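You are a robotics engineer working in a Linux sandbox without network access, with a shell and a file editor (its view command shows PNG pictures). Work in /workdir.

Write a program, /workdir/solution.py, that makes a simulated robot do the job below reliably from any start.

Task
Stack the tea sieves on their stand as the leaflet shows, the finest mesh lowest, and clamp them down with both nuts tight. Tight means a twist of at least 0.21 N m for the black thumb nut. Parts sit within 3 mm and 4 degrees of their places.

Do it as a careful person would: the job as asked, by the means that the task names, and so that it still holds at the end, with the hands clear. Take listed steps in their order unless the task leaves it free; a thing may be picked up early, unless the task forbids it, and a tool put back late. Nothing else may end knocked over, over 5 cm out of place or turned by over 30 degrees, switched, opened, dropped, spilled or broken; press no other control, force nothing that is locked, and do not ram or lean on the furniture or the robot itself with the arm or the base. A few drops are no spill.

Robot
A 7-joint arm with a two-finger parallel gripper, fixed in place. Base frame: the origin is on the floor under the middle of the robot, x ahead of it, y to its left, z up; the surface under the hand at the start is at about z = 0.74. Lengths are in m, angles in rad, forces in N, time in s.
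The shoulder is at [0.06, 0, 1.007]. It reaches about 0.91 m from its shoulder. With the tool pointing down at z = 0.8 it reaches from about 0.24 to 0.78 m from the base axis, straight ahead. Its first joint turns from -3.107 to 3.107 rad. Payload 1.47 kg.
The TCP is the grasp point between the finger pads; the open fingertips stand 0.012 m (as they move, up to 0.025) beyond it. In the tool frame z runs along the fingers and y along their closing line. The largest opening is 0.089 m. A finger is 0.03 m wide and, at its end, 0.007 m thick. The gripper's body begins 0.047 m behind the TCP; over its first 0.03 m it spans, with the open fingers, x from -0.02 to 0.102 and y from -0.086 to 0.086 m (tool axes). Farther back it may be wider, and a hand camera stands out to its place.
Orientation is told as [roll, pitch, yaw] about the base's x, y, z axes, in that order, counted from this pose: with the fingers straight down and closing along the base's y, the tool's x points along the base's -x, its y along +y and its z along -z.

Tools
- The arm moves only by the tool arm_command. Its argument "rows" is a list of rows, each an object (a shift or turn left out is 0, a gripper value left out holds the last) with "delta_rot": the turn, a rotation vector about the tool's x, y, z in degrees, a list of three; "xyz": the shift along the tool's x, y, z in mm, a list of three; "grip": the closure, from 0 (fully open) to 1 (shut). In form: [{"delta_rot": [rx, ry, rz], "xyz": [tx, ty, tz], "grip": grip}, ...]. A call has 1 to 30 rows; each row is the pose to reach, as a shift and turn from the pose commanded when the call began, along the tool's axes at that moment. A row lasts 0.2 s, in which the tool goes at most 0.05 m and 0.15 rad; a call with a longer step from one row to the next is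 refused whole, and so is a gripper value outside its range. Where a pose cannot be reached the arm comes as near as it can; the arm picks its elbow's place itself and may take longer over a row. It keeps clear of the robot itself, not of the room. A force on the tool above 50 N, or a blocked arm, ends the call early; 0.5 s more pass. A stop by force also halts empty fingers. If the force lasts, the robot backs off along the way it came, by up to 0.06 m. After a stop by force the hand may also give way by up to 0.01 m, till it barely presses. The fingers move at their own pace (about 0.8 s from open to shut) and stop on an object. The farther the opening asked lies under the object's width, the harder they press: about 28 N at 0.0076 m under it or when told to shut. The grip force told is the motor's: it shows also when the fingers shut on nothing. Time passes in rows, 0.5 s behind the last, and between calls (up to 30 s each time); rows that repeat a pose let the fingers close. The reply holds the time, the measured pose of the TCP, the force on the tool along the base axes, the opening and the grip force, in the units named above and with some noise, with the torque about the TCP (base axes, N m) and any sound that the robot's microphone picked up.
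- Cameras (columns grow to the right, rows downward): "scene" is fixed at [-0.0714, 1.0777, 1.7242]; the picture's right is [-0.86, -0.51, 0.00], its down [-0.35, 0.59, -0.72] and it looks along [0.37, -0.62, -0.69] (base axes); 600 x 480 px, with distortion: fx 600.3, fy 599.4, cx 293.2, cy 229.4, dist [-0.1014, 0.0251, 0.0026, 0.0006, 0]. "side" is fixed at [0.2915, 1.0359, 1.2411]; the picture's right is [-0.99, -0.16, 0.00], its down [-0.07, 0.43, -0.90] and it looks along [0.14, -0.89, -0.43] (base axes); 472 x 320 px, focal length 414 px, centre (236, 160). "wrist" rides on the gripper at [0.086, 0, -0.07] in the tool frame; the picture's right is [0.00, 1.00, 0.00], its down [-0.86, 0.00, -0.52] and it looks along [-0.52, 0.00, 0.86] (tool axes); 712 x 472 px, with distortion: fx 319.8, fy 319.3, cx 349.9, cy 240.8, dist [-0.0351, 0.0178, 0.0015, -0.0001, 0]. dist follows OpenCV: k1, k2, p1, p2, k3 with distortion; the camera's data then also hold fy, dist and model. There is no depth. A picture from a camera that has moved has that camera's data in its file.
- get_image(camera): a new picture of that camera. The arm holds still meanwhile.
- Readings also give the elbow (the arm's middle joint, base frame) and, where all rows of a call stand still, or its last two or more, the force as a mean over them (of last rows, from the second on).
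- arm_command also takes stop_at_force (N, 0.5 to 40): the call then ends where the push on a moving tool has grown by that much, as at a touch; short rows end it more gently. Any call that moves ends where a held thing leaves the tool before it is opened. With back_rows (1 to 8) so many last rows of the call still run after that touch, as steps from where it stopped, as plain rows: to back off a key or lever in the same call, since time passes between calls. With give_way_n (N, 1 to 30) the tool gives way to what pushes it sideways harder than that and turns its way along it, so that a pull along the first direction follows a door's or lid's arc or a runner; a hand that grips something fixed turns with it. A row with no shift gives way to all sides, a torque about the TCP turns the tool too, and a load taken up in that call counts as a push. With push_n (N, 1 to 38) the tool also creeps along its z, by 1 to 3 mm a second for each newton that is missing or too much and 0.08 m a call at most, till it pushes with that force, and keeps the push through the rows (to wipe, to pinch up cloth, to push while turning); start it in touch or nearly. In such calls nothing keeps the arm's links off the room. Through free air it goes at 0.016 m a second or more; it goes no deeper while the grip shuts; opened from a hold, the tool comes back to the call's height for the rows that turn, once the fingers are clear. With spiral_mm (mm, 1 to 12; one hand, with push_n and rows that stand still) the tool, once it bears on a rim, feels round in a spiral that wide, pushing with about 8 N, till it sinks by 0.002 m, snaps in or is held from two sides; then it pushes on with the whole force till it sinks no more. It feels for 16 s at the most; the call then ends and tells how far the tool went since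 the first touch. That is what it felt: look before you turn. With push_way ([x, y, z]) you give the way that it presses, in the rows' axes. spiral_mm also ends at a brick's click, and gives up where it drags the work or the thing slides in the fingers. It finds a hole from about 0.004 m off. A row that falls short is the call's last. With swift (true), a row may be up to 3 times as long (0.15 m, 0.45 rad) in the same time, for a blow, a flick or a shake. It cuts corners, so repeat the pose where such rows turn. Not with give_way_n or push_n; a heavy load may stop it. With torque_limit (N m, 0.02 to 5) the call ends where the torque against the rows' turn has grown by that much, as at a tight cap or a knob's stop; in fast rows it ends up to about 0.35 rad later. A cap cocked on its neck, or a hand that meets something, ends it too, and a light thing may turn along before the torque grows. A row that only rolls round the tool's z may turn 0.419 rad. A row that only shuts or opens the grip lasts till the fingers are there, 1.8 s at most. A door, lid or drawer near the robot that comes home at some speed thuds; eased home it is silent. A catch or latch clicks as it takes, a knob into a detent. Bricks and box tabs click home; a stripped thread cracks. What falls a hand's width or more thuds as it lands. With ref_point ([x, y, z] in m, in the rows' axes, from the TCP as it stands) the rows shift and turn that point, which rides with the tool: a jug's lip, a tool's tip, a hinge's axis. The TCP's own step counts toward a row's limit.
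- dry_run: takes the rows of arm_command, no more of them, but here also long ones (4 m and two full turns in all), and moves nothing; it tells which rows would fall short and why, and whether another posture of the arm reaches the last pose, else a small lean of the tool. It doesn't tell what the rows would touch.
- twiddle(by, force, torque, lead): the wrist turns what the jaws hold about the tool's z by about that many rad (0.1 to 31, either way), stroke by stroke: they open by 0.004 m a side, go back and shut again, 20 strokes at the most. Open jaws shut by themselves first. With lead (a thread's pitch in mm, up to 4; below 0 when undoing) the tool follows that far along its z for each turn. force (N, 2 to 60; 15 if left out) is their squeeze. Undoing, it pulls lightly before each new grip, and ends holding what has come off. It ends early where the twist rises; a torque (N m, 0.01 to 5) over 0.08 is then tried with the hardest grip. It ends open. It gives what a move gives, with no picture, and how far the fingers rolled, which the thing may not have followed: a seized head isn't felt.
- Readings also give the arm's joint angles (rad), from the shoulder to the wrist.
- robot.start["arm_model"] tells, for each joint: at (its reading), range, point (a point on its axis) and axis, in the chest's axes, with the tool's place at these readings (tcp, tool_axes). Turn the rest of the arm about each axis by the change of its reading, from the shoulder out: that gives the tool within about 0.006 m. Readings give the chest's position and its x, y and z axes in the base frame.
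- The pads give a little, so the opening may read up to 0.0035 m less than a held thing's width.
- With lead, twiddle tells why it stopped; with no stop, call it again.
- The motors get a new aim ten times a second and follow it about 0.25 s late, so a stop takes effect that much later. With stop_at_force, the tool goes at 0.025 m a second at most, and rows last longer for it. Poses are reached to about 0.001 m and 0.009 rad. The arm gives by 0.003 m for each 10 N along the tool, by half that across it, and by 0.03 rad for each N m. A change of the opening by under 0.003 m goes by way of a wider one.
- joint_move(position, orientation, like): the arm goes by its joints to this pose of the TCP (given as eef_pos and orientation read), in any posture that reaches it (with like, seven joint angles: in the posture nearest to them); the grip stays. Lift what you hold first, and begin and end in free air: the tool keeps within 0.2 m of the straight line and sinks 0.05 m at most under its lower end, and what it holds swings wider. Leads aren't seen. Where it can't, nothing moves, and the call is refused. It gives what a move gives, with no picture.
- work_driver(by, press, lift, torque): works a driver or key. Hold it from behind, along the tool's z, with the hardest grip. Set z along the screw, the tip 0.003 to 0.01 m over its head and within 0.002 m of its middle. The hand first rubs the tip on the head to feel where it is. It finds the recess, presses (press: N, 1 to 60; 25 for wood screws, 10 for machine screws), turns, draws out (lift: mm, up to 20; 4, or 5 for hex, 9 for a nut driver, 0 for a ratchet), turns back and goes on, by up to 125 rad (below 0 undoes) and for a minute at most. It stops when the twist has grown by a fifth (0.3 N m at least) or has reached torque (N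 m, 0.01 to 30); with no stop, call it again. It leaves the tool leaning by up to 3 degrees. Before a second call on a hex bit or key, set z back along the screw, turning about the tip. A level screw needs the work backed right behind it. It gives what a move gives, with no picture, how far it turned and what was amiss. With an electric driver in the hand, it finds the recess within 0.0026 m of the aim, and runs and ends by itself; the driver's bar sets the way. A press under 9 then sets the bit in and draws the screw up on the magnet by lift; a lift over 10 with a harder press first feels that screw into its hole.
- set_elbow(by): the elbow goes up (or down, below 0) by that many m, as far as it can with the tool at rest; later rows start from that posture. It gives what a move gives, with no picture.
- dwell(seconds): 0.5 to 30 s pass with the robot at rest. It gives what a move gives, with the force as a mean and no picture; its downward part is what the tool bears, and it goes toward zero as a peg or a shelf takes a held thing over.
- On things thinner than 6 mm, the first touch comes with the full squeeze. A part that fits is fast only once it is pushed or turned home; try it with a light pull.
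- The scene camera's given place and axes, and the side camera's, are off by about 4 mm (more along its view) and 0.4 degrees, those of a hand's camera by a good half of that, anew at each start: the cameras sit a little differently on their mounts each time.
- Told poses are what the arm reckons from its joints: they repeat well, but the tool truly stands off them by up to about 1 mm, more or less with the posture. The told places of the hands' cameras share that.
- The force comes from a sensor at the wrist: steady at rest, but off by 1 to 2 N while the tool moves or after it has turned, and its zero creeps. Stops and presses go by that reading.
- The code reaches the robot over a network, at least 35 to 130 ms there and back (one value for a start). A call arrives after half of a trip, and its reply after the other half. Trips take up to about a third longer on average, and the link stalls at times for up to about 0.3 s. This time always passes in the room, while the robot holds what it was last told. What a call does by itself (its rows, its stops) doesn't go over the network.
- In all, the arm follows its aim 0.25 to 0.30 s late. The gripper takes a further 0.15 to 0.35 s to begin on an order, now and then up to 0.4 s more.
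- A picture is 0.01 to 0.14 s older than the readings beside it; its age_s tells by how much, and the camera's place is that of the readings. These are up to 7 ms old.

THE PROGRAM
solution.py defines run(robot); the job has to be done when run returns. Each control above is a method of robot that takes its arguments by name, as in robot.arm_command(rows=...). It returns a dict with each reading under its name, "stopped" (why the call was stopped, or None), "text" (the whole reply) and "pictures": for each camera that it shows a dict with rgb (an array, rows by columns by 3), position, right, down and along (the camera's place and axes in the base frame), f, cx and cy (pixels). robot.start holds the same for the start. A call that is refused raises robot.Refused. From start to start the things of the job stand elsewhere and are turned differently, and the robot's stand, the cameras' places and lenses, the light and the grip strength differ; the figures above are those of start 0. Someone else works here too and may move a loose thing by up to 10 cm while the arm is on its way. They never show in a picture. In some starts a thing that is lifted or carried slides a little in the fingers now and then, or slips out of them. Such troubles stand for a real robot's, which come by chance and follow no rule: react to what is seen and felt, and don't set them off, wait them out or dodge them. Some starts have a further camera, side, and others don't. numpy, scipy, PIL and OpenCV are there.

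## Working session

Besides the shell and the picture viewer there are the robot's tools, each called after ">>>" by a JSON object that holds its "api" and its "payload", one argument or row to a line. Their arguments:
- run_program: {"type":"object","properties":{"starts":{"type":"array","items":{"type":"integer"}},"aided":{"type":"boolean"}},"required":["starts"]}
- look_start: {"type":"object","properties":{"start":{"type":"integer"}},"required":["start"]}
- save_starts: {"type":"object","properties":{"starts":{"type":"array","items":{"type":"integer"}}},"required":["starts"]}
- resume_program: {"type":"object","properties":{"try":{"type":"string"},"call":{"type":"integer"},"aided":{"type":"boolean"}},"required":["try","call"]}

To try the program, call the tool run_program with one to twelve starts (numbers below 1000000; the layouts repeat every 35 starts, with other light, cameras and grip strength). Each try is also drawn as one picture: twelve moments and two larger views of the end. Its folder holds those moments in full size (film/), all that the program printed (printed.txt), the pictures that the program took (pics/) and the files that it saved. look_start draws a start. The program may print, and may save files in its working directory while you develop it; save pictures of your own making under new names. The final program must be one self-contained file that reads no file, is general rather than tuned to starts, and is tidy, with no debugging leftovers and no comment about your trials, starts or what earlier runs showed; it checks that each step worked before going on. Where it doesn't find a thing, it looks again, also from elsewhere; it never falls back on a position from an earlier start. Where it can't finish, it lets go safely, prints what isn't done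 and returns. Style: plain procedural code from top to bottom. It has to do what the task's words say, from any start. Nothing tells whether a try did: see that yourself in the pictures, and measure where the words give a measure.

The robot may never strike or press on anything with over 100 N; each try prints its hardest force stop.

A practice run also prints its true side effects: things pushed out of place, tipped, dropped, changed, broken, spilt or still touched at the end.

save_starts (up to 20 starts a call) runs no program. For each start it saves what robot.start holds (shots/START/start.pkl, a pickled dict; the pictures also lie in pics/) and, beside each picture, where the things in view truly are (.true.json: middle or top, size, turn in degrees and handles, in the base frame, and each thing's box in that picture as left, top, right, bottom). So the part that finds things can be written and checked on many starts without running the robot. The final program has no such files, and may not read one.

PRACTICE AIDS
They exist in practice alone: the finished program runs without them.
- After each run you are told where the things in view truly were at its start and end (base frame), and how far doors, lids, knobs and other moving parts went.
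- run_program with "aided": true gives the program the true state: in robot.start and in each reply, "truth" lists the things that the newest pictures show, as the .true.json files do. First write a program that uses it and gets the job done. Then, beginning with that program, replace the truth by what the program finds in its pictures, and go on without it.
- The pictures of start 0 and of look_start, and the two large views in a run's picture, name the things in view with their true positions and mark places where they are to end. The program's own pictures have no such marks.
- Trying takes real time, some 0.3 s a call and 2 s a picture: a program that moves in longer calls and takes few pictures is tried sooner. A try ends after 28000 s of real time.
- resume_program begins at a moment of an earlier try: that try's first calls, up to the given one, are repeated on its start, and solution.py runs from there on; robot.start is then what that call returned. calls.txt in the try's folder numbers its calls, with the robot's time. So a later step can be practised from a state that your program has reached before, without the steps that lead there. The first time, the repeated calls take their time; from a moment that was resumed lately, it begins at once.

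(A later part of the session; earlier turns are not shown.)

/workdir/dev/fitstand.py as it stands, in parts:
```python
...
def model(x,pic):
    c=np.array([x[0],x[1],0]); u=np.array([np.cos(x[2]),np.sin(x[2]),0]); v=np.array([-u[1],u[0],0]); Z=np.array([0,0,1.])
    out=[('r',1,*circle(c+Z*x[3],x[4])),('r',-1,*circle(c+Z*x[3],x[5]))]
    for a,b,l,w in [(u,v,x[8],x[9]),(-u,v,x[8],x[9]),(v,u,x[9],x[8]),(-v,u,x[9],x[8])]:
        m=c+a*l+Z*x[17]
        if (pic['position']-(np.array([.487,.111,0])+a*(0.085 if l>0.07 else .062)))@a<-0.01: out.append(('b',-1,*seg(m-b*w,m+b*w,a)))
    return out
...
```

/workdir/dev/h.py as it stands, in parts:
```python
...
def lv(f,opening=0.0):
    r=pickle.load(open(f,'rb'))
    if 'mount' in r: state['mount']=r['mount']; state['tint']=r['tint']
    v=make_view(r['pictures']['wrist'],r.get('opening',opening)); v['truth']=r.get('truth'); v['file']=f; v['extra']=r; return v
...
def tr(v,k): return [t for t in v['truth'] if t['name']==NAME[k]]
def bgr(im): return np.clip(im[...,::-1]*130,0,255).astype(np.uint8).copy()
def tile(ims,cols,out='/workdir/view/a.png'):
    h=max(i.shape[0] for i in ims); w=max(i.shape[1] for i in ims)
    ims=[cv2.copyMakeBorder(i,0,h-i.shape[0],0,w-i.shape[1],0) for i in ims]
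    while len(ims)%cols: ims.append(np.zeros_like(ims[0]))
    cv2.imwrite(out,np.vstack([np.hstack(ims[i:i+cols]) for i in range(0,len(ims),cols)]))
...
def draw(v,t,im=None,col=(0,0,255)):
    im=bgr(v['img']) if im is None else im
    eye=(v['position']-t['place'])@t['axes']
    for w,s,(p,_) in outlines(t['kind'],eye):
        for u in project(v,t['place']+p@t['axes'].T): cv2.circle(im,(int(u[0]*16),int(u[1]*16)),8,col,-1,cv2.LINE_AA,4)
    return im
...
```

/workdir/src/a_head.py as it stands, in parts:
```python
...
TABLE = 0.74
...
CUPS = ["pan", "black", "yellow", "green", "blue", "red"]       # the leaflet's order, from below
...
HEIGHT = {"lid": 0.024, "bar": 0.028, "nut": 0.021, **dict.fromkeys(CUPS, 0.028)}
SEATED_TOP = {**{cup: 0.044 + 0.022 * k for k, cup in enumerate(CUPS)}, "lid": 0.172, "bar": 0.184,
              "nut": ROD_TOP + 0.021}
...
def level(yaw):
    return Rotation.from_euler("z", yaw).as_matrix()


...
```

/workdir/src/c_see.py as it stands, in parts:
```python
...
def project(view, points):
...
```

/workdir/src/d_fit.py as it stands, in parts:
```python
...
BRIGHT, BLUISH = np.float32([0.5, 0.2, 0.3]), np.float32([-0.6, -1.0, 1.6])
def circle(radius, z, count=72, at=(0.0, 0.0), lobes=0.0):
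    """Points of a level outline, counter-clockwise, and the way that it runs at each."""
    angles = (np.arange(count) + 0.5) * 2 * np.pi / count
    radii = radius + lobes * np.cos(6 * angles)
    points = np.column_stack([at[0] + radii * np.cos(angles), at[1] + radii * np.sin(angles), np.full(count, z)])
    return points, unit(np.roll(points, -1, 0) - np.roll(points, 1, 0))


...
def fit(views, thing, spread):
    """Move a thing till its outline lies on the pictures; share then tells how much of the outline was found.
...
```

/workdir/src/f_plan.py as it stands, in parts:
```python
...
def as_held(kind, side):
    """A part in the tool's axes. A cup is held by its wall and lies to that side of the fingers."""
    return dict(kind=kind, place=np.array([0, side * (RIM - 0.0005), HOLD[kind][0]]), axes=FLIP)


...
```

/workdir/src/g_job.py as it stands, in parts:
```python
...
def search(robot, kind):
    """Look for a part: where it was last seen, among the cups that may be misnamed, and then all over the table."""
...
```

```bash
cd /workdir; f=runs/015_start0/printed.txt; awk '/> screw_on  1/,/> survey/' $f | cut -c1-260 | head -60; for s in 1 7 12; do echo == $s; grep -E "trying again|< carry False|recognise None|put_down|STOP.*(force|block|left)|heard|refused|< gauge|< start_nut|< run_down" runs/015_start$s/printed.txt | grep -v stop_at_force | cut -c1-220; done
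```

```text
> screw_on  1
  > pick_up  nut 1
    < make_plan <plan nut side=0 grasp=[ 0.3539 -0.2707  0.7695 -1.792 ] over=[ 0.4865  0.1772  0.9785 -1.6   ] cost=0.46>  cpu=0.3
    #439 t=654.0 joint 0  pos=[ 0.3438 -0.2883  1.0603] w=0.0000 F=[1.  0.8 0.5] Mz=0.000 j7=-1.791  
    #440 t=656.0 arm_c 7  pos=[ 0.3438 -0.2878  0.8292] w=0.0436 F=[0.9 1.3 0.7] Mz=0.000 j7=-1.792  
    #441 image
    < recognise <nut [ 0.3526 -0.2728  0.761 ] yaw=-0.8 tilt=0.0 sh=0.94> TRUE [[0.353, -0.273, 0.75] yaw=149.0 tilt=0] [[0.485, 0.045, 0.935] yaw=5.0 tilt=0] STAND [[0.487, 0.111, 0.836] yaw=-91.0 tilt=0] cpu=0.0
    #442 t=657.0 arm_c 1  pos=[ 0.3526 -0.2721  0.795 ] w=0.0436 F=[1.  1.  0.9] Mz=0.000 j7=-1.791  
    #443 t=659.0 arm_c 7 {'stop_at_force': 6} pos=[ 0.3529 -0.2732  0.7696] w=0.0436 F=[-0.1 -0.1  0.1] Mz=0.000 j7=-1.798  
    #444 t=661.0 arm_c 1  pos=[ 0.3528 -0.2731  0.7697] w=0.0308 F=[-0.2 -0.2  0.2] Mz=0.000 j7=-1.798  
  < pick_up <plan nut side=0 grasp=[ 0.3526 -0.2728  0.7695 -1.7837] over=[ 0.4865  0.1772  0.9785 -1.6   ] cost=0.46>  cpu=0.4
  > carry  <plan nut side=0 grasp=[ 0.3526 -0.2728  0.7695 -1.7837] over=[ 0.4865  0.1772  0.9785 -1.6   ] cost=0.46>
    #445 t=663.7 arm_c 14  pos=[0.3242 0.027  0.8109] w=0.0000 F=[-0.5 -0.9  0.2] Mz=0.000 j7=-1.663 STOP stopped in row 11: the held thing left the tool; the commanded pose is now the measured one 
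  < carry False  cpu=0.0
  #446 t=665.1 arm_c 1  pos=[0.3241 0.0267 0.8105] w=0.0436 F=[-0.4 -0.5 -0.4] Mz=0.000 j7=-1.665  
  #447 t=666.4 arm_c 3  pos=[0.324  0.0269 0.8611] w=0.0436 F=[-0.3 -0.2 -0.3] Mz=-0.010 j7=-1.669  
  > pick_up  nut 1
    > search  nut
      #448 t=668.0 arm_c 5  pos=[0.3244 0.0271 1.0603] w=0.0436 F=[-0.2 -0.3  0.3] Mz=-0.010 j7=-1.681  
      #449 t=669.4 arm_c 1  pos=[0.3244 0.0271 1.0603] w=0.0000 F=[-0.4 -0.2 -0.2] Mz=0.000 j7=-1.679  
      #450 t=670.8 joint 0  pos=[0.4224 0.0348 1.0623] w=0.0000 F=[-0.5 -0.3 -0.1] Mz=-0.040 j7=-1.944  
      #451 image
      > survey  0.55 0.45562385830105967
== 1
< gauge_stand True <stand [0.4431 0.3597 0.933 ] yaw=146.5 tilt=0.0 sh=0.83> TRUE [[0.444, 0.359, 0.836] yaw=-33.0 tilt=0] cpu=0.2
    #126 t=170.0 arm_c 14  pos=[0.2674 0.3175 0.8156] w=0.0000 F=[1.4 0.5 0.3] Mz=0.000 j7=-2.124 STOP stopped in row 7: the held thing left the tool; the commanded pose is now the measured one 
  < carry False  cpu=0.0
The red isn't in its place yet; trying again.
< gauge_stand False <stand [0.4429 0.3597 0.933 ] yaw=146.5 tilt=0.0 sh=0.55> TRUE [[0.444, 0.359, 0.836] yaw=-33.0 tilt=0] cpu=5.9
< gauge_stand False <stand [0.4429 0.3597 0.933 ] yaw=146.5 tilt=0.0 sh=0.55> TRUE [[0.444, 0.359, 0.836] yaw=-33.0 tilt=0] cpu=14.2
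  < start_nut True  cpu=0.0
  < run_down True  cpu=0.1
< gauge_stand False <stand [0.4429 0.3597 0.933 ] yaw=146.5 tilt=0.0 sh=0.55> TRUE [[0.444, 0.359, 0.836] yaw=-34.0 tilt=0] cpu=14.1
  < start_nut True  cpu=0.0
  < run_down True  cpu=0.1
== 7
< gauge_stand True <stand [0.5434 0.024  0.933 ] yaw=171.8 tilt=0.0 sh=0.70> TRUE [[0.543, 0.023, 0.836] yaw=172.0 tilt=0] cpu=0.2
The pan isn't in its place yet; trying again.
The lid isn't in its place yet; trying again.
< gauge_stand False <stand [0.541  0.0236 0.933 ] yaw=172.2 tilt=0.0 sh=0.52> TRUE [[0.543, 0.023, 0.836] yaw=172.0 tilt=0] cpu=13.2
< gauge_stand False <stand [0.541  0.0236 0.933 ] yaw=172.2 tilt=0.0 sh=0.52> TRUE [[0.543, 0.023, 0.836] yaw=172.0 tilt=0] cpu=15.5
  < start_nut True  cpu=0.0
  < run_down True  cpu=0.1
< gauge_stand False <stand [0.541  0.0236 0.933 ] yaw=172.2 tilt=0.0 sh=0.52> TRUE [[0.542, 0.023, 0.836] yaw=172.0 tilt=0] cpu=14.4
  < start_nut True  cpu=0.0
  < run_down True  cpu=0.2
== 12
< gauge_stand True <stand [0.6663 0.0292 0.933 ] yaw=3.7 tilt=0.0 sh=0.87> TRUE [[0.666, 0.029, 0.836] yaw=-176.0 tilt=0] cpu=0.2
    #137 t=195.1 arm_c 8  pos=[0.6135 0.2369 0.8152] w=0.0000 F=[ 0.3 -3.2 -0.4] Mz=0.010 j7=0.264 STOP stopped in row 7: the held thing left the tool; the commanded pose is now the measured one 
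  < carry False  cpu=0.0
The lid isn't in its place yet; trying again.
  < carry False  cpu=0.0
The lid isn't in its place yet; trying again.
The lid isn't in its place yet; trying again.
< gauge_stand False <stand [0.6663 0.0292 0.933 ] yaw=3.7 tilt=0.0 sh=0.87> TRUE [[0.666, 0.029, 0.836] yaw=-176.0 tilt=0] cpu=23.7
< gauge_stand False <stand [0.6663 0.0292 0.933 ] yaw=3.7 tilt=0.0 sh=0.87> TRUE [[0.666, 0.029, 0.836] yaw=-176.0 tilt=0] cpu=17.0
  < start_nut True  cpu=0.0
  < run_down True  cpu=0.2
< gauge_stand False <stand [0.6663 0.0292 0.933 ] yaw=3.7 tilt=0.0 sh=0.87> TRUE [[0.666, 0.029, 0.836] yaw=-176.0 tilt=0] cpu=19.9
    < recognise None TRUE [[0.6, 0.025, 0.935] yaw=-131.0 tilt=0] [[0.752, -0.169, 0.75] yaw=-86.0 tilt=0] STAND [[0.666, 0.029, 0.836] yaw=-176.0 tilt=0] cpu=0.3
  < start_nut True  cpu=0.1
  < run_down True  cpu=0.2
```

```bash
cd /workdir; cat > dev/t20.py <<'E'
from h import *
ims=[]
for f in sys.argv[2:]:
    f,_,k=f.partition(':')
    v=lv(f); im=bgr(v['img'])
    if k:
        k,_,n=k.partition(':')
        t=tr(v,k)[int(n or 0)]; print(f,t); u=project(v,np.array([t['centre']]))[0].astype(int); r=50 if k=='nut' else 110
        im=cv2.copyMakeBorder(im,r,r,r,r,0)[u[1]:u[1]+2*r,u[0]:u[0]+2*r]; im=cv2.resize(im,(400,400),interpolation=cv2.INTER_CUBIC)
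    ims.append(im)
tile(ims,int(sys.argv[1]))
E
cd dev; python t20.py 3 ../runs/015_start0/v4{51,59,61,73,75}.pkl:nut ../runs/015_start0/v330.pkl:nut:1
```

```text
../runs/015_start0/v451.pkl {'name': 'black thumb nut', 'centre': [0.363, -0.174, 0.75], 'size': [0.031, 0.027, 0.021], 'yaw': -42.0, 'tilt': 180, 'foot_top_z': [0.74, 0.761]}
../runs/015_start0/v459.pkl {'name': 'black thumb nut', 'centre': [0.363, -0.174, 0.75], 'size': [0.031, 0.027, 0.021], 'yaw': -42.0, 'tilt': 180, 'foot_top_z': [0.74, 0.761]}
../runs/015_start0/v461.pkl {'name': 'black thumb nut', 'centre': [0.363, -0.174, 0.75], 'size': [0.031, 0.027, 0.021], 'yaw': -42.0, 'tilt': 180, 'foot_top_z': [0.74, 0.761]}
../runs/015_start0/v473.pkl {'name': 'black thumb nut', 'centre': [0.363, -0.174, 0.75], 'size': [0.031, 0.027, 0.021], 'yaw': -42.0, 'tilt': 180, 'foot_top_z': [0.74, 0.761]}
../runs/015_start0/v475.pkl {'name': 'black thumb nut', 'centre': [0.363, -0.174, 0.75], 'size': [0.031, 0.027, 0.021], 'yaw': -42.0, 'tilt': 180, 'foot_top_z': [0.74, 0.761]}
../runs/015_start0/v330.pkl {'name': 'black thumb nut', 'centre': [0.438, -0.227, 0.75], 'size': [0.031, 0.027, 0.021], 'yaw': -12.0, 'tilt': 0, 'foot_top_z': [0.74, 0.761]}
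```

View /workdir/view/a.png

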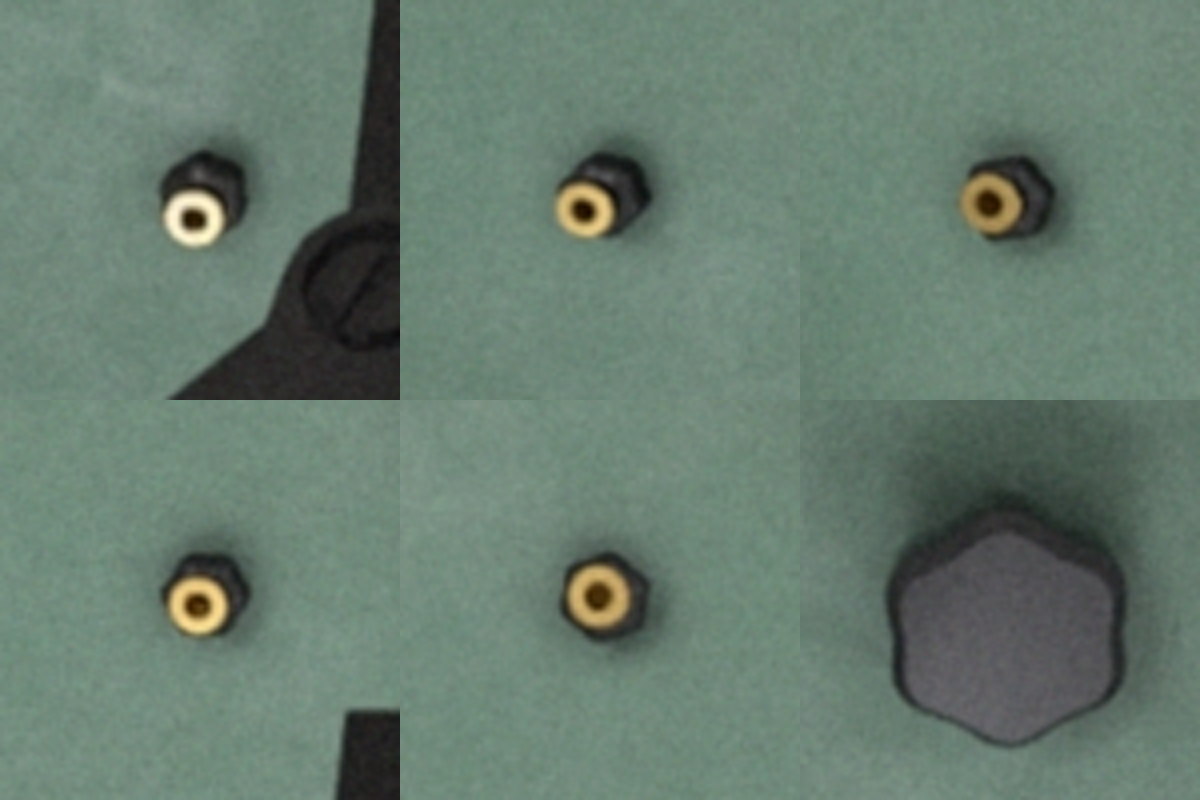

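```bash
cd /workdir; ls -l --time-style=full-iso runs/015_start12/v0{02,04}.pkl runs/015_start12/film.png runs/015_start1/film.png| cut -c24-; awk '/> stack  pan/,/< stack/' runs/015_start7/printed.txt | grep -v image | cut -c1-200 | head -32;  awk '/> stack  lid/,/< stack/' runs/015_start7/printed.txt | grep -E 'on_stack|in_hand|recog|STOP' | cut -c1-200;  echo; awk '/> stack  lid/,/< stack/' runs/015_start12/printed.txt | grep -E 'on_stack|in_hand|recog|STOP|< carry|trying|make_plan' | cut -c1-200
```

```text
t 1387434 1970-01-01 00:00:00.000000000 +0000 runs/015_start1/film.png
t 1364456 1970-01-01 00:00:00.000000000 +0000 runs/015_start12/film.png
> stack  pan
  > pick_up  pan 0
    < make_plan <plan pan side=-1 grasp=[ 0.5359 -0.304   0.774   0.3595] over=[ 0.5362 -0.026   0.812   0.0879] cost=0.17>  cpu=0.3
    #22 t=27.9 arm_c 2  pos=[0.5143 0.0087 1.0597] w=0.0000 F=[ 0.7 -0.6  0.4] Mz=-0.020 j7=-0.543  
    #23 t=29.6 joint 0  pos=[ 0.5236 -0.2884  1.0598] w=0.0000 F=[ 0.6 -0.4  0.1] Mz=-0.020 j7=0.358  
    #24 t=31.4 arm_c 6  pos=[ 0.5239 -0.2877  0.834 ] w=0.0221 F=[ 0.5 -0.5  0.6] Mz=-0.020 j7=0.351  
    < recognise <pan [ 0.5788 -0.2747  0.768 ] yaw=-0.0 tilt=0.0 sh=1.00> TRUE [[0.578, -0.275, 0.754] yaw=-70.0 tilt=0] STAND [[0.543, 0.023, 0.836] yaw=172.0 tilt=0] cpu=0.0
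    #26 t=33.1 arm_c 1  pos=[ 0.5388 -0.3052  0.8011] w=0.0221 F=[ 0.5 -0.4  0. ] Mz=-0.020 j7=0.351  
    #27 t=35.1 arm_c 7 {'stop_at_force': 6} pos=[ 0.5387 -0.3051  0.7748] w=0.0221 F=[-0.2 -0.2  0.4] Mz=0.010 j7=0.349  
    #28 t=36.5 arm_c 1  pos=[ 0.5387 -0.3051  0.7747] w=0.0044 F=[ 0.  -0.2  0.3] Mz=0.010 j7=0.349  
  < pick_up <plan pan side=-1 grasp=[ 0.5383 -0.305   0.774   0.3603] over=[ 0.5362 -0.026   0.812   0.0879] cost=0.17>  cpu=0.4
  > carry  <plan pan side=-1 grasp=[ 0.5383 -0.305   0.774   0.3603] over=[ 0.5362 -0.026   0.812   0.0879] cost=0.17>
    #29 t=39.3 arm_c 11  pos=[ 0.5188 -0.1496  0.8164] w=0.0044 F=[ 0.1 -0.1 -0.7] Mz=0.000 j7=-0.124  
    < in_hand <pan [-0.0013 -0.0507  0.0061] yaw=0.0 tilt=0.2 sh=0.89> world=[ 0.5244 -0.099   0.8102] TRUE [[0.526, -0.101, 0.796] yaw=-25.0 tilt=0] STAND [[0.543, 0.023, 0.836] yaw=172.0 tilt=0] cpu
    #31 t=41.8 arm_c 5  pos=[ 0.5362 -0.0268  0.8123] w=0.0044 F=[ 0.  -0.1 -1. ] Mz=0.000 j7=0.152  
  < carry True  cpu=0.1
  > lower_in  <plan pan side=-1 grasp=[ 0.5383 -0.305   0.774   0.3603] over=[ 0.5362 -0.026   0.812   0.0879] cost=0.17>
    < in_hand <pan [-0.0008 -0.0515  0.0061] yaw=0.0 tilt=0.8 sh=0.89> world=[0.5419 0.0245 0.8057] TRUE [[0.543, 0.022, 0.791] yaw=-25.0 tilt=0] STAND [[0.543, 0.023, 0.836] yaw=172.0 tilt=0] cpu=0.0
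    #33 t=42.9 arm_c 2  pos=[ 0.5366 -0.0279  0.7986] w=0.0044 F=[-0.1  0.3 -0.9] Mz=0.000 j7=0.143  
    #34 t=44.5 arm_c 7 {'stop_at_force': 5} pos=[ 0.5368 -0.0268  0.7943] w=0.0044 F=[-1.2  0.7 -0.5] Mz=0.060 j7=0.161 STOP stopped in row 6: the force on the tool changed by as much as was asked; th
    #35 t=45.5 arm_c 2  pos=[ 0.5373 -0.028   0.8049] w=0.0044 F=[-0.1 -0.2 -1.5] Mz=-0.010 j7=0.148  
    < in_hand <pan [-0.0014 -0.0518  0.0066] yaw=0.0 tilt=0.5 sh=0.89> world=[0.5426 0.0238 0.7988] TRUE [[0.544, 0.021, 0.785] yaw=-25.0 tilt=1] STAND [[0.543, 0.023, 0.836] yaw=172.0 tilt=0] cpu=0.0
    #37 t=46.6 arm_c 2  pos=[ 0.5375 -0.0277  0.7998] w=0.0044 F=[-0.3 -0.7 -1.5] Mz=0.010 j7=0.173  
    #38 t=48.0 arm_c 7 {'stop_at_force': 5} pos=[ 0.5375 -0.0284  0.7964] w=0.0044 F=[0.1 0.2 0.4] Mz=0.030 j7=0.175 STOP stopped in row 4: the force on the tool changed by as much as was asked; the c
    #39 t=49.0 arm_c 2  pos=[ 0.5376 -0.0274  0.8065] w=0.0044 F=[ 0.1  0.6 -0.9] Mz=-0.010 j7=0.169  
    < in_hand <pan [-0.0016 -0.052   0.0069] yaw=0.0 tilt=0.6 sh=0.84> world=[0.543  0.0245 0.7992] TRUE [[0.545, 0.021, 0.786] yaw=-25.0 tilt=0] STAND [[0.543, 0.023, 0.836] yaw=172.0 tilt=0] cpu=0.0
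    #41 t=50.1 arm_c 2  pos=[ 0.5395 -0.0282  0.7997] w=0.0044 F=[ 0.1  0.5 -0.6] Mz=0.000 j7=0.173  
    #42 t=51.7 arm_c 7 {'stop_at_force': 5} pos=[ 0.5395 -0.0284  0.7965] w=0.0044 F=[-0.6 -0.1  0.3] Mz=0.010 j7=0.175 STOP stopped in row 5: the force on the tool changed by as much as was asked; th
    #43 t=52.7 arm_c 2  pos=[ 0.5397 -0.0281  0.8065] w=0.0044 F=[ 0.2  0.  -1.1] Mz=0.000 j7=0.168  
    < in_hand <pan [-0.0018 -0.0522  0.0072] yaw=0.0 tilt=0.7 sh=0.84> world=[0.5449 0.0241 0.799 ] TRUE [[0.547, 0.021, 0.786] yaw=-25.0 tilt=0] STAND [[0.543, 0.023, 0.836] yaw=172.0 tilt=0] cpu=0.0
    #45 t=53.8 arm_c 2  pos=[ 0.537  -0.0273  0.8004] w=0.0044 F=[ 0.1 -0.2 -1. ] Mz=0.000 j7=0.173  
    #46 t=55.8 arm_c 7 {'stop_at_force': 5} pos=[ 0.5368 -0.0266  0.7942] w=0.0044 F=[-0.8  0.7 -0.1] Mz=0.030 j7=0.171 STOP stopped in row 7: the force on the tool changed by as much as was asked; th
    < recognise <lid [0.3774 0.3552 0.764 ] yaw=0.0 tilt=0.0 sh=0.93> TRUE [[0.377, 0.355, 0.752] yaw=-103.0 tilt=0] STAND [[0.543, 0.023, 0.836] yaw=172.0 tilt=0] cpu=0.0
    < in_hand <lid [ 0.0003 -0.      0.0097] yaw=-0.0 tilt=1.4 sh=1.00> world=[0.5681 0.1973 0.8063] TRUE [[0.568, 0.197, 0.794] yaw=-133.0 tilt=0] STAND [[0.543, 0.023, 0.836] yaw=172.0 tilt=0] cpu=0
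    < in_hand <lid [0.0003 0.0002 0.0098] yaw=-0.0 tilt=2.0 sh=0.93> world=[0.5435 0.0243 0.9355] TRUE [[0.543, 0.024, 0.923] yaw=-133.0 tilt=0] STAND [[0.543, 0.023, 0.836] yaw=172.0 tilt=0] cpu=0.0
    #156 t=198.5 arm_c 7 {'stop_at_force': 5} pos=[0.5428 0.0241 0.923 ] w=0.0200 F=[-0.7  0.   0.1] Mz=0.020 j7=0.182 STOP stopped in row 7: the force on the tool changed by as much as was asked; the
    < on_stack <lid [0.545  0.0231 0.9119] yaw=171.9 tilt=2.7 sh=0.80> TRUE [[0.544, 0.024, 0.9] yaw=-133.0 tilt=0] STAND [[0.543, 0.023, 0.836] yaw=172.0 tilt=0] cpu=0.0
    < on_stack <lid [0.5451 0.0233 0.9121] yaw=171.9 tilt=2.8 sh=0.90> TRUE [[0.544, 0.024, 0.9] yaw=-133.0 tilt=0] STAND [[0.543, 0.023, 0.836] yaw=172.0 tilt=0] cpu=0.0
    < recognise <lid [0.5451 0.0233 0.9121] yaw=171.9 tilt=2.8 sh=0.90> TRUE [[0.544, 0.024, 0.9] yaw=-133.0 tilt=0] STAND [[0.543, 0.023, 0.836] yaw=172.0 tilt=0] cpu=0.0
    < in_hand <lid [-0.0014  0.0001  0.0097] yaw=-0.0 tilt=1.9 sh=0.89> world=[0.5432 0.0235 0.924 ] TRUE [[0.543, 0.024, 0.912] yaw=-133.0 tilt=0] STAND [[0.543, 0.023, 0.836] yaw=172.0 tilt=0] cpu=0
    #170 t=213.3 arm_c 7 {'stop_at_force': 5} pos=[0.5447 0.0244 0.9225] w=0.0200 F=[0.3 0.  0.1] Mz=0.000 j7=0.176 STOP stopped in row 7: the force on the tool changed by as much as was asked; the co
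    < on_stack <lid [0.5441 0.0235 0.9124] yaw=171.8 tilt=2.1 sh=0.84> TRUE [[0.544, 0.024, 0.9] yaw=-133.0 tilt=0] STAND [[0.543, 0.023, 0.836] yaw=172.0 tilt=0] cpu=0.0

    < make_plan <plan lid side=0 grasp=[0.4821 0.3499 0.7735 0.3664] over=[ 0.6663  0.0292  0.9435 -0.0159] cost=0.23>  cpu=0.2
    < recognise <lid [0.4819 0.3489 0.764 ] yaw=0.0 tilt=0.0 sh=1.00> TRUE [[0.482, 0.349, 0.752] yaw=-83.0 tilt=0] STAND [[0.666, 0.029, 0.836] yaw=-176.0 tilt=0] cpu=0.0
    #137 t=195.1 arm_c 8  pos=[0.6135 0.2369 0.8152] w=0.0000 F=[ 0.3 -3.2 -0.4] Mz=0.010 j7=0.264 STOP stopped in row 7: the held thing left the tool; the commanded pose is now the measured one 
  < carry False  cpu=0.0
The lid isn't in its place yet; trying again.
    < make_plan <plan lid side=0 grasp=[0.5016 0.3318 0.7735 0.3185] over=[ 0.6663  0.0292  0.9435 -0.0159] cost=0.20>  cpu=0.3
    < recognise <lid [0.5017 0.3307 0.764 ] yaw=0.0 tilt=0.0 sh=1.00> TRUE [[0.501, 0.331, 0.752] yaw=-88.0 tilt=0] STAND [[0.666, 0.029, 0.836] yaw=-176.0 tilt=0] cpu=0.0
  < carry False  cpu=0.0
The lid isn't in its place yet; trying again.
    < make_plan <plan lid side=0 grasp=[0.6132 0.2408 0.7735 0.3465] over=[ 0.6663  0.0292  0.9435 -0.0159] cost=0.06>  cpu=0.3
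    < recognise <lid [0.6132 0.2396 0.764 ] yaw=0.0 tilt=0.0 sh=1.00> TRUE [[0.613, 0.24, 0.752] yaw=-98.0 tilt=0] STAND [[0.666, 0.029, 0.836] yaw=-176.0 tilt=0] cpu=0.0
    < in_hand <lid [-0.0003  0.0002  0.0098] yaw=-0.0 tilt=1.9 sh=0.96> world=[0.655  0.2034 0.8057] TRUE [[0.655, 0.204, 0.793] yaw=-97.0 tilt=0] STAND [[0.666, 0.029, 0.836] yaw=-176.0 tilt=0] cpu=0
  < carry True  cpu=0.1
    < in_hand <lid [-0.0003  0.0003  0.0123] yaw=-0.0 tilt=1.8 sh=0.93> world=[0.6662 0.0282 0.9338] TRUE [[0.666, 0.029, 0.922] yaw=-99.0 tilt=0] STAND [[0.666, 0.029, 0.836] yaw=-176.0 tilt=0] cpu=0
    < on_stack <lid [0.6686 0.0274 0.9124] yaw=3.7 tilt=2.9 sh=0.86> TRUE [[0.667, 0.03, 0.9] yaw=-100.0 tilt=0] STAND [[0.666, 0.029, 0.836] yaw=-176.0 tilt=0] cpu=0.0
The lid isn't in its place yet; trying again.
    < make_plan <plan lid side=0 grasp=[ 0.6686  0.0274  0.9219 -0.019 ] over=[ 0.6663  0.0292  0.9435 -0.0159] cost=0.00>  cpu=0.1
    < on_stack <lid [0.6686 0.0277 0.9129] yaw=3.7 tilt=2.5 sh=0.91> TRUE [[0.667, 0.03, 0.9] yaw=-100.0 tilt=0] STAND [[0.666, 0.029, 0.836] yaw=-176.0 tilt=0] cpu=0.0
    < recognise <lid [0.6686 0.0277 0.9129] yaw=3.7 tilt=2.5 sh=0.91> TRUE [[0.667, 0.03, 0.9] yaw=-100.0 tilt=0] STAND [[0.666, 0.029, 0.836] yaw=-176.0 tilt=0] cpu=0.0
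  < carry True  cpu=0.0
    < in_hand <lid [-0.002   0.0002  0.0099] yaw=0.0 tilt=1.7 sh=0.91> world=[0.6666 0.0274 0.9247] TRUE [[0.666, 0.028, 0.912] yaw=-100.0 tilt=0] STAND [[0.666, 0.029, 0.836] yaw=-176.0 tilt=0] cpu=0
    < on_stack <lid [0.6675 0.0276 0.9123] yaw=3.7 tilt=2.2 sh=0.81> TRUE [[0.667, 0.027, 0.9] yaw=-100.0 tilt=0] STAND [[0.666, 0.029, 0.836] yaw=-176.0 tilt=0] cpu=0.0ls: cannot access 'runs/015_start12/v002.pkl': No such file or directory
ls: cannot access 'runs/015_start12/v004.pkl': No such file or directory
```

```bash
cd /workdir; ls runs/015_start7/*.pkl | xargs -n1 basename | tr '\n' ' ' | cut -c1-400; cat > dev/t21.py <<'E'
from h import *
ims=[]
for f in sys.argv[2:]:
    f,k=f.split(':')
    v=lv(f); 
    t=tr(v,k)[0]; c=np.array(t['centre']); c[2]=t['foot_top_z'][1]
    th=dict(kind=k,place=c,axes=level(np.radians(t['yaw'])))
    im=draw(v,th)
    ims.append(im)
tile(ims,int(sys.argv[1]))
E
cd dev; python t21.py 2 ../runs/015_start7/v032.pkl:pan ../runs/015_start0/v060.pkl:pan ../runs/015_start7/v154.pkl:lid ../runs/015_start7/v159.pkl:lid
```

```text
v003.pkl v006.pkl v008.pkl v010.pkl v012.pkl v014.pkl v016.pkl v019.pkl v021.pkl v025.pkl v030.pkl v032.pkl v036.pkl v040.pkl v044.pkl v049.pkl v053.pkl v058.pkl v063.pkl v067.pkl v072.pkl v074.pkl v079.pkl v083.pkl v088.pkl v090.pkl v095.pkl v099.pkl v104.pkl v106.pkl v111.pkl v115.pkl v120.pkl v122.pkl v127.pkl v131.pkl v136.pkl v138.pkl v143.pkl v147.pkl v152.pkl v154.pkl v159.pkl v163.pkl v168
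```

View /workdir/view/a.png

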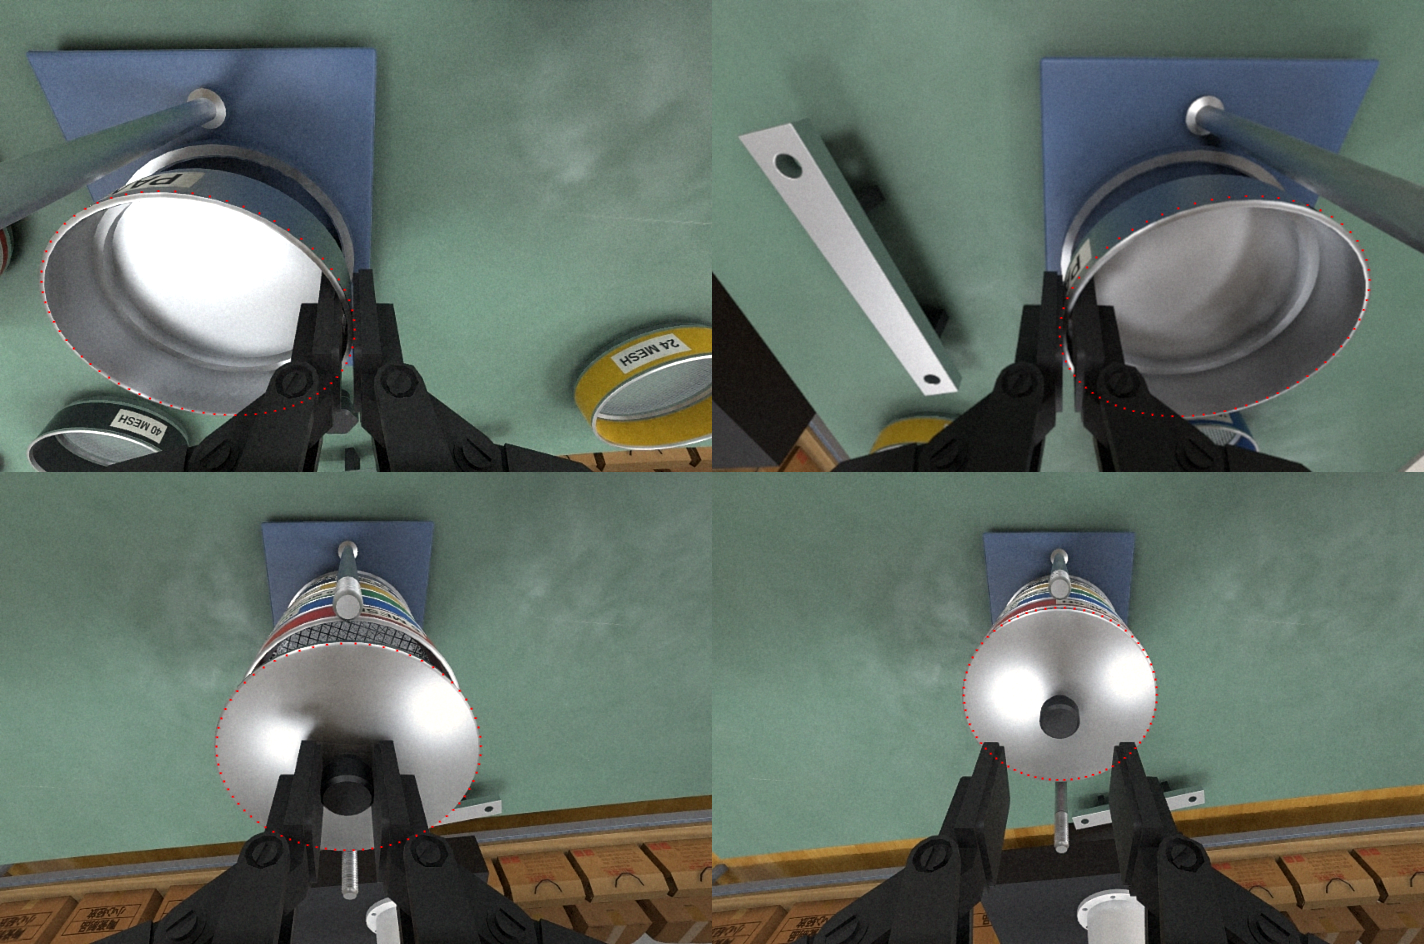

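```bash
cd /workdir/dev; cat > logs.py <<'E'
import re,glob
def events(runs,fn):
    for d in runs:
        last=None
        for l in open(d+'/printed.txt'):
            m=re.search(r'#(\d+) image',l)
            if m: last=f'{d}/v{int(m[1]):03d}.pkl'
            m=re.search(r'< '+fn+r' (<(\w+) \[([^\]]*)\]|None|True|False)',l)
            if m: yield last,m[2],([float(x) for x in m[3].split()] if m[3] else None),l
E
cat > t22.py <<'E'
from h import *
from logs import *
res={}
for f,k,p,l in events(sorted(glob.glob('../runs/015_start*')),'in_hand'):
    if k=='nut': continue
    v=lv(f); t=tr(v,k)[0]; pl,ax=v['tool']
    c=np.array(t['centre']); c[2]+=HEIGHT[k]/2
    side=int(np.sign(round(p[1]*20))) if k in CUPS else 0
    nom=as_held(k,side); true=(c-pl)@ax
    out=[true-nom['place']]
    for sp in ((0.002,0.001,0.004,0.05,0.05,0),(0.002,0,0.004,0,0.05,0),(0.002,0,0.004,0,0,0)):
        th=fit([v],dict(nom,place=pl+ax@nom['place'],axes=ax@nom['axes']),sp)
        out.append((th['place']-pl)@ax-true)
    res.setdefault(('pan' if k=='pan' else 'sieve' if k in CUPS else k,side,f.split('/')[2]),[]).append(np.concatenate(out)*1000)
for key in sorted(res):
    a=np.array(res[key]); print(key,len(a),*[np.round(a.mean(0)[i:i+3],1) for i in range(0,12,3)],'sd',np.round(a.std(0)[:3],1))
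E
python t22.py
```

```text
('bar', 0, '015_start0') 2 [-1.2 -0.4 -0.2] [ 1.2  0.7 -0.3] [1.1 0.4 0.9] [1.1 0.4 0.7] sd [0.2 0.3 0.2]
('bar', 0, '015_start1') 3 [-0.1 -0.2  0.1] [ 0.3  0.3 -0.2] [0.3 0.2 0.2] [0.2 0.2 0. ] sd [0.1 0.1 0.3]
('bar', 0, '015_start12') 2 [ 0.5  0.1 -0.1] [ 0.3  0.1 -0.1] [ 0.3 -0.1 -0.2] [ 0.3 -0.1 -0.2] sd [0.2 0.  0.2]
('bar', 0, '015_start7') 4 [0.1 0.1 0. ] [-0.   0.1 -0.2] [-0.1 -0.1 -0.2] [-0.1 -0.1 -0.1] sd [0.4 0.4 0.3]
('lid', 0, '015_start0') 2 [0.1 0.2 0.8] [ 0.2  0.1 -0.5] [ 0.  -0.2 -0.1] [-0.1 -0.2 -0.1] sd [0.1 0.3 0.1]
('lid', 0, '015_start1') 2 [-1.7  0.3  1.9] [ 1.4 -0.2 -0.4] [ 1.4 -0.3 -0.4] [ 1.4 -0.3 -0.4] sd [0.2 0.2 1.6]
('lid', 0, '015_start12') 3 [-1.1 -0.4  1.6] [ 0.2  0.7 -0.4] [ 0.3  0.4 -0.5] [ 0.1  0.4 -0.3] sd [1.1 0.  0.8]
('lid', 0, '015_start7') 3 [-0.5  0.1  0.5] [ 0.2  0.  -0.3] [ 0.3 -0.1 -0.3] [ 0.1 -0.1 -0.4] sd [0.8 0.4 0.3]
('pan', -1, '015_start1') 2 [0.4 1.8 0.2] [-0.9 -1.7  0.1] [-0.8 -1.8 -0.1] [-1.  -1.8 -0.2] sd [0.1 0.1 0.4]
('pan', -1, '015_start12') 5 [-0.2  0.8 -0.4] [-1.3 -0.9 -0.5] [-1.3 -0.8 -0.3] [-1.3 -0.8 -0.3] sd [0.2 0.2 0.3]
('pan', -1, '015_start7') 6 [0.7 1.4 0.3] [-1.8 -1.8 -0.4] [-1.7 -1.4 -0.6] [-1.6 -1.4 -0.6] sd [0.3 0.2 0.2]
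('pan', 1, '015_start0') 6 [ 0.6 -1.2 -0.5] [-1.8  1.   0.6] [-1.4  1.2 -0.1] [-1.3  1.2 -0.4] sd [0.3 0.3 0.3]
('sieve', -1, '015_start0') 6 [-0.5  1.  -0. ] [-0.4 -1.   1. ] [-0.1 -1.   0.5] [-0.2 -1.   0.4] sd [0.3 0.2 0.2]
('sieve', -1, '015_start1') 4 [0.5 0.9 1.2] [-0.9 -0.9 -0.2] [-0.8 -0.9 -0.7] [-0.9 -0.9 -0.8] sd [0.1 0.1 1.2]
('sieve', -1, '015_start12') 4 [-0.2  0.8 -0.2] [-0.7 -0.4 -0.7] [-1.  -0.8 -0.1] [-1.  -0.8 -0.1] sd [0.2 0.2 0.3]
('sieve', -1, '015_start7') 4 [ 0.5  1.7 -0.3] [-1.3 -1.5 -0.3] [-1.2 -1.7 -0.6] [-1.2 -1.7 -0.6] sd [0.4 0.3 0.2]
('sieve', 1, '015_start0') 4 [ 0.2 -0.4  0.7] [-1.   0.3 -0.4] [-0.9  0.4 -0.6] [-0.9  0.4 -0.7] sd [0.2 0.2 0.2]
('sieve', 1, '015_start1') 6 [-0.6 -0.9  0.1] [ 0.4  0.6 -0.5] [ 0.2  0.9 -0.2] [ 0.2  0.9 -0.2] sd [0.4 0.3 0.3]
('sieve', 1, '015_start12') 6 [-0.1 -1.5  1.6] [-0.6  1.1 -0.4] [-0.7  1.5 -0.5] [-0.7  1.5 -0.6] sd [0.4 0.3 1.8]
('sieve', 1, '015_start7') 6 [ 0.2 -1.1 -0. ] [-1.   0.7  0. ] [-1.1  1.1  0.1] [-1.1  1.1  0. ] sd [0.3 0.2 0.2]
```

```bash
cd /workdir/dev; cat > t23.py <<'E'
from h import *
import h
from logs import *
runs=sorted(glob.glob('../runs/015_start*'))
data=[]
for fn in ('in_hand','on_stack','recognise'):
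  for f,k,p,l in events(runs,fn):
    if k in(None,'nut','bar'): continue
    v=lv(f); t=tr(v,k)[0]; c=np.array(t['centre']); c[2]+=HEIGHT[k]/2
    if t['tilt']>1 or (fn=='recognise' and c[2]>0.78): continue
    data.append((fn,k,v,c,p))
old=h.outlines
def test(kinds,model,label):
    h.outlines=lambda kind,eye: model(eye)
    res={}
    for fn,k,v,c,p in data:
        if k not in kinds: continue
        pl,ax=v['tool']; side=0
        if fn=='in_hand':
            side=int(np.sign(round(p[1]*20))) if k in CUPS else 0
            nom=as_held(k,side); nom['place'][1]=side*0.0494
            th=fit([v],dict(nom,place=pl+ax@nom['place'],axes=ax@nom['axes']),(0.002,0.0005,0.004,0.02,0.05,0))
        elif fn=='on_stack':
            th=fit([v],dict(kind=k,place=np.array([*c[:2],TABLE+SEATED_TOP[k]])+[.001,.001,0],axes=np.eye(3)),(0.002,0.002,0.003,0.04,0.04,0))
        else:
            th=fit([v],dict(kind=k,place=np.array([*c[:2],TABLE+HEIGHT[k]])+[.001,.001,0],axes=np.eye(3)),(0.003,0.003,0,0,0,0))
        e=(th['place']-c)@ax*1000; s=np.sign((c-pl)@ax[:,1]) if k in CUPS else 1
        n=(th['axes'][:,2]@ax)[:2]*57.3
        res.setdefault(fn,[]).append([e[0],e[1]*s,e[2],n[0],n[1]*s,th['share']])
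    print(label)
    for fn,a in res.items(): a=np.array(a); print('   ',fn,len(a),np.round(a.mean(0),2),np.round(a.std(0),2))
if __name__=='__main__':
  for r in (0.051,0.0505,0.05):
    for z in (-0.001,0): test(CUPS[1:],lambda eye:[(BRIGHT,0,circle(r,z))],f'sieve {r} {z}')
  for r in (0.051,0.0505): test(['pan'],lambda eye:[(BRIGHT,0,circle(r,-0.001))],f'panline {r}')
  for r in (0.0518,0.0513): test(['pan'],lambda eye:[(BRIGHT,1,circle(r,-0.001))],f'pan {r}')
  for r in (0.0515,0.051):
    for z in (-0.016,-0.017): test(['lid'],lambda eye:[(BRIGHT,1,circle(r,z))],f'lid {r} {z}')
E
python t23.py
```

```text
sieve 0.051 -0.001
    in_hand 40 [-0.2   0.   -0.99 -0.08 -0.1   0.96] [0.57 0.4  0.52 0.31 0.34 0.05]
    on_stack 20 [-0.27  0.35 -0.21  0.52 -0.48  0.95] [0.58 0.36 0.73 0.86 0.65 0.05]
    recognise 21 [ 0.05  0.61 -0.    0.01 -0.01  0.95] [0.43 0.57 0.   0.14 0.11 0.05]
sieve 0.051 0
    in_hand 40 [-0.19 -0.01 -0.02 -0.08 -0.09  0.96] [0.57 0.4  0.51 0.32 0.34 0.05]
    on_stack 20 [-0.26  0.32  0.72  0.49 -0.43  0.95] [0.57 0.37 0.72 0.86 0.65 0.05]
    recognise 21 [ 0.28  0.09 -0.    0.01 -0.01  0.91] [0.42 0.6  0.   0.14 0.11 0.1 ]
sieve 0.0505 -0.001
    in_hand 40 [ 0.39 -0.02 -1.3   0.11 -0.23  0.96] [0.58 0.4  0.52 0.31 0.33 0.05]
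    on_stack 20 [ 0.5  -0.05 -1.26  0.6  -0.57  0.95] [0.58 0.35 0.72 0.85 0.66 0.05]
    recognise 21 [ 0.47  0.88 -0.    0.01 -0.01  0.67] [0.5  0.66 0.   0.14 0.11 0.11]
sieve 0.0505 0
    in_hand 40 [ 0.4  -0.03 -0.32  0.11 -0.21  0.96] [0.57 0.4  0.51 0.31 0.33 0.05]
    on_stack 20 [ 0.52 -0.09 -0.36  0.56 -0.51  0.95] [0.57 0.35 0.72 0.86 0.65 0.05]
    recognise 21 [ 0.6   0.3  -0.    0.01 -0.01  0.95] [0.43 0.56 0.   0.14 0.11 0.06]
sieve 0.05 -0.001
    in_hand 40 [ 0.99 -0.06 -1.61  0.3  -0.36  0.96] [0.58 0.4  0.51 0.31 0.32 0.05]
    on_stack 20 [ 1.27 -0.44 -2.3   0.69 -0.66  0.95] [0.59 0.34 0.76 0.86 0.68 0.05]
    recognise 21 [ 0.8   1.1  -0.    0.01 -0.01  0.45] [0.79 0.85 0.   0.14 0.11 0.06]
sieve 0.05 0
    in_hand 40 [ 1.   -0.07 -0.63  0.3  -0.35  0.96] [0.57 0.4  0.51 0.31 0.32 0.05]
    on_stack 20 [ 1.22 -0.34 -1.27  0.72 -0.58  0.95] [0.67 0.63 0.72 0.8  0.69 0.05]
    recognise 21 [ 0.99  0.56 -0.    0.01 -0.01  0.57] [0.66 0.66 0.   0.14 0.11 0.08]
panline 0.051
    in_hand 15 [-0.86  0.26 -1.3  -0.43  0.24  0.96] [0.34 0.4  0.7  0.47 0.65 0.03]
    on_stack 4 [-1.12  0.17 -0.68 -0.45 -0.27  0.9 ] [0.21 0.57 1.3  1.95 0.98 0.05]
    recognise 5 [ 0.07  0.78  0.   -0.04 -0.04  0.81] [0.83 0.37 0.   0.05 0.08 0.11]
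panline 0.0505
    in_hand 15 [-0.27  0.26 -1.62 -0.23  0.18  0.97] [0.33 0.39 0.71 0.47 0.66 0.02]
    on_stack 4 [-0.39 -0.19 -1.67 -0.36 -0.37  0.9 ] [0.24 0.54 1.26 1.92 1.01 0.04]
    recognise 5 [-0.02  0.66  0.   -0.04 -0.04  0.6 ] [1.36 0.38 0.   0.05 0.08 0.03]
pan 0.0518
    in_hand 15 [-0.9   0.25 -1.11 -0.19  0.07  0.85] [0.36 0.41 0.61 0.51 0.42 0.07]
    on_stack 4 [-1.12  0.1  -0.39  0.08 -0.63  0.93] [0.16 0.51 0.98 1.79 0.69 0.07]
    recognise 5 [-0.03  0.7   0.   -0.04 -0.04  0.88] [0.9  0.43 0.   0.05 0.08 0.14]
pan 0.0513
    in_hand 15 [-0.3   0.24 -1.42  0.01 -0.03  0.86] [0.37 0.39 0.61 0.51 0.44 0.08]
    on_stack 4 [-0.35 -0.31 -1.46  0.14 -0.71  0.93] [0.16 0.5  1.01 1.81 0.7  0.06]
    recognise 5 [-0.12  0.7   0.   -0.04 -0.04  0.61] [1.45 0.53 0.   0.05 0.08 0.03]
lid 0.0515 -0.016
    in_hand 10 [ 0.45  0.12 -0.35  1.32  0.18  0.93] [0.52 0.45 0.32 0.62 0.25 0.04]
    on_stack 8 [ 0.8   0.81 -0.22  2.02  1.22  0.86] [0.77 0.98 0.28 1.27 1.28 0.05]
    recognise 6 [ 0.24  0.2   0.    0.04 -0.02  0.99] [0.27 0.2  0.   0.1  0.15 0.02]
lid 0.0515 -0.017
    in_hand 10 [ 0.46  0.11 -1.29  1.27  0.12  0.93] [0.52 0.45 0.32 0.59 0.13 0.05]
    on_stack 8 [ 0.84  0.82 -1.17  2.05  1.21  0.86] [0.78 0.98 0.28 1.25 1.27 0.05]
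    recognise 6 [ 0.21  0.3   0.    0.04 -0.02  0.81] [0.28 0.23 0.   0.1  0.15 0.1 ]
lid 0.051 -0.016
    in_hand 10 [ 1.28  0.11 -1.3   1.3   0.18  0.93] [0.51 0.45 0.33 0.61 0.27 0.04]
    on_stack 8 [ 1.54  0.8  -1.61  1.93  1.21  0.85] [0.72 0.97 0.31 1.25 1.24 0.05]
    recognise 6 [ 0.83  0.33  0.    0.04 -0.02  0.67] [0.27 0.25 0.   0.1  0.15 0.03]
lid 0.051 -0.017
    in_hand 10 [ 1.3   0.11 -2.29  1.3   0.17  0.93] [0.51 0.45 0.32 0.61 0.27 0.04]
    on_stack 8 [ 1.59  0.82 -2.56  1.97  1.2   0.85] [0.75 0.97 0.32 1.19 1.24 0.06]
    recognise 6 [ 0.79  0.43  0.    0.04 -0.02  0.54] [0.28 0.32 0.   0.1  0.15 0.04]
```

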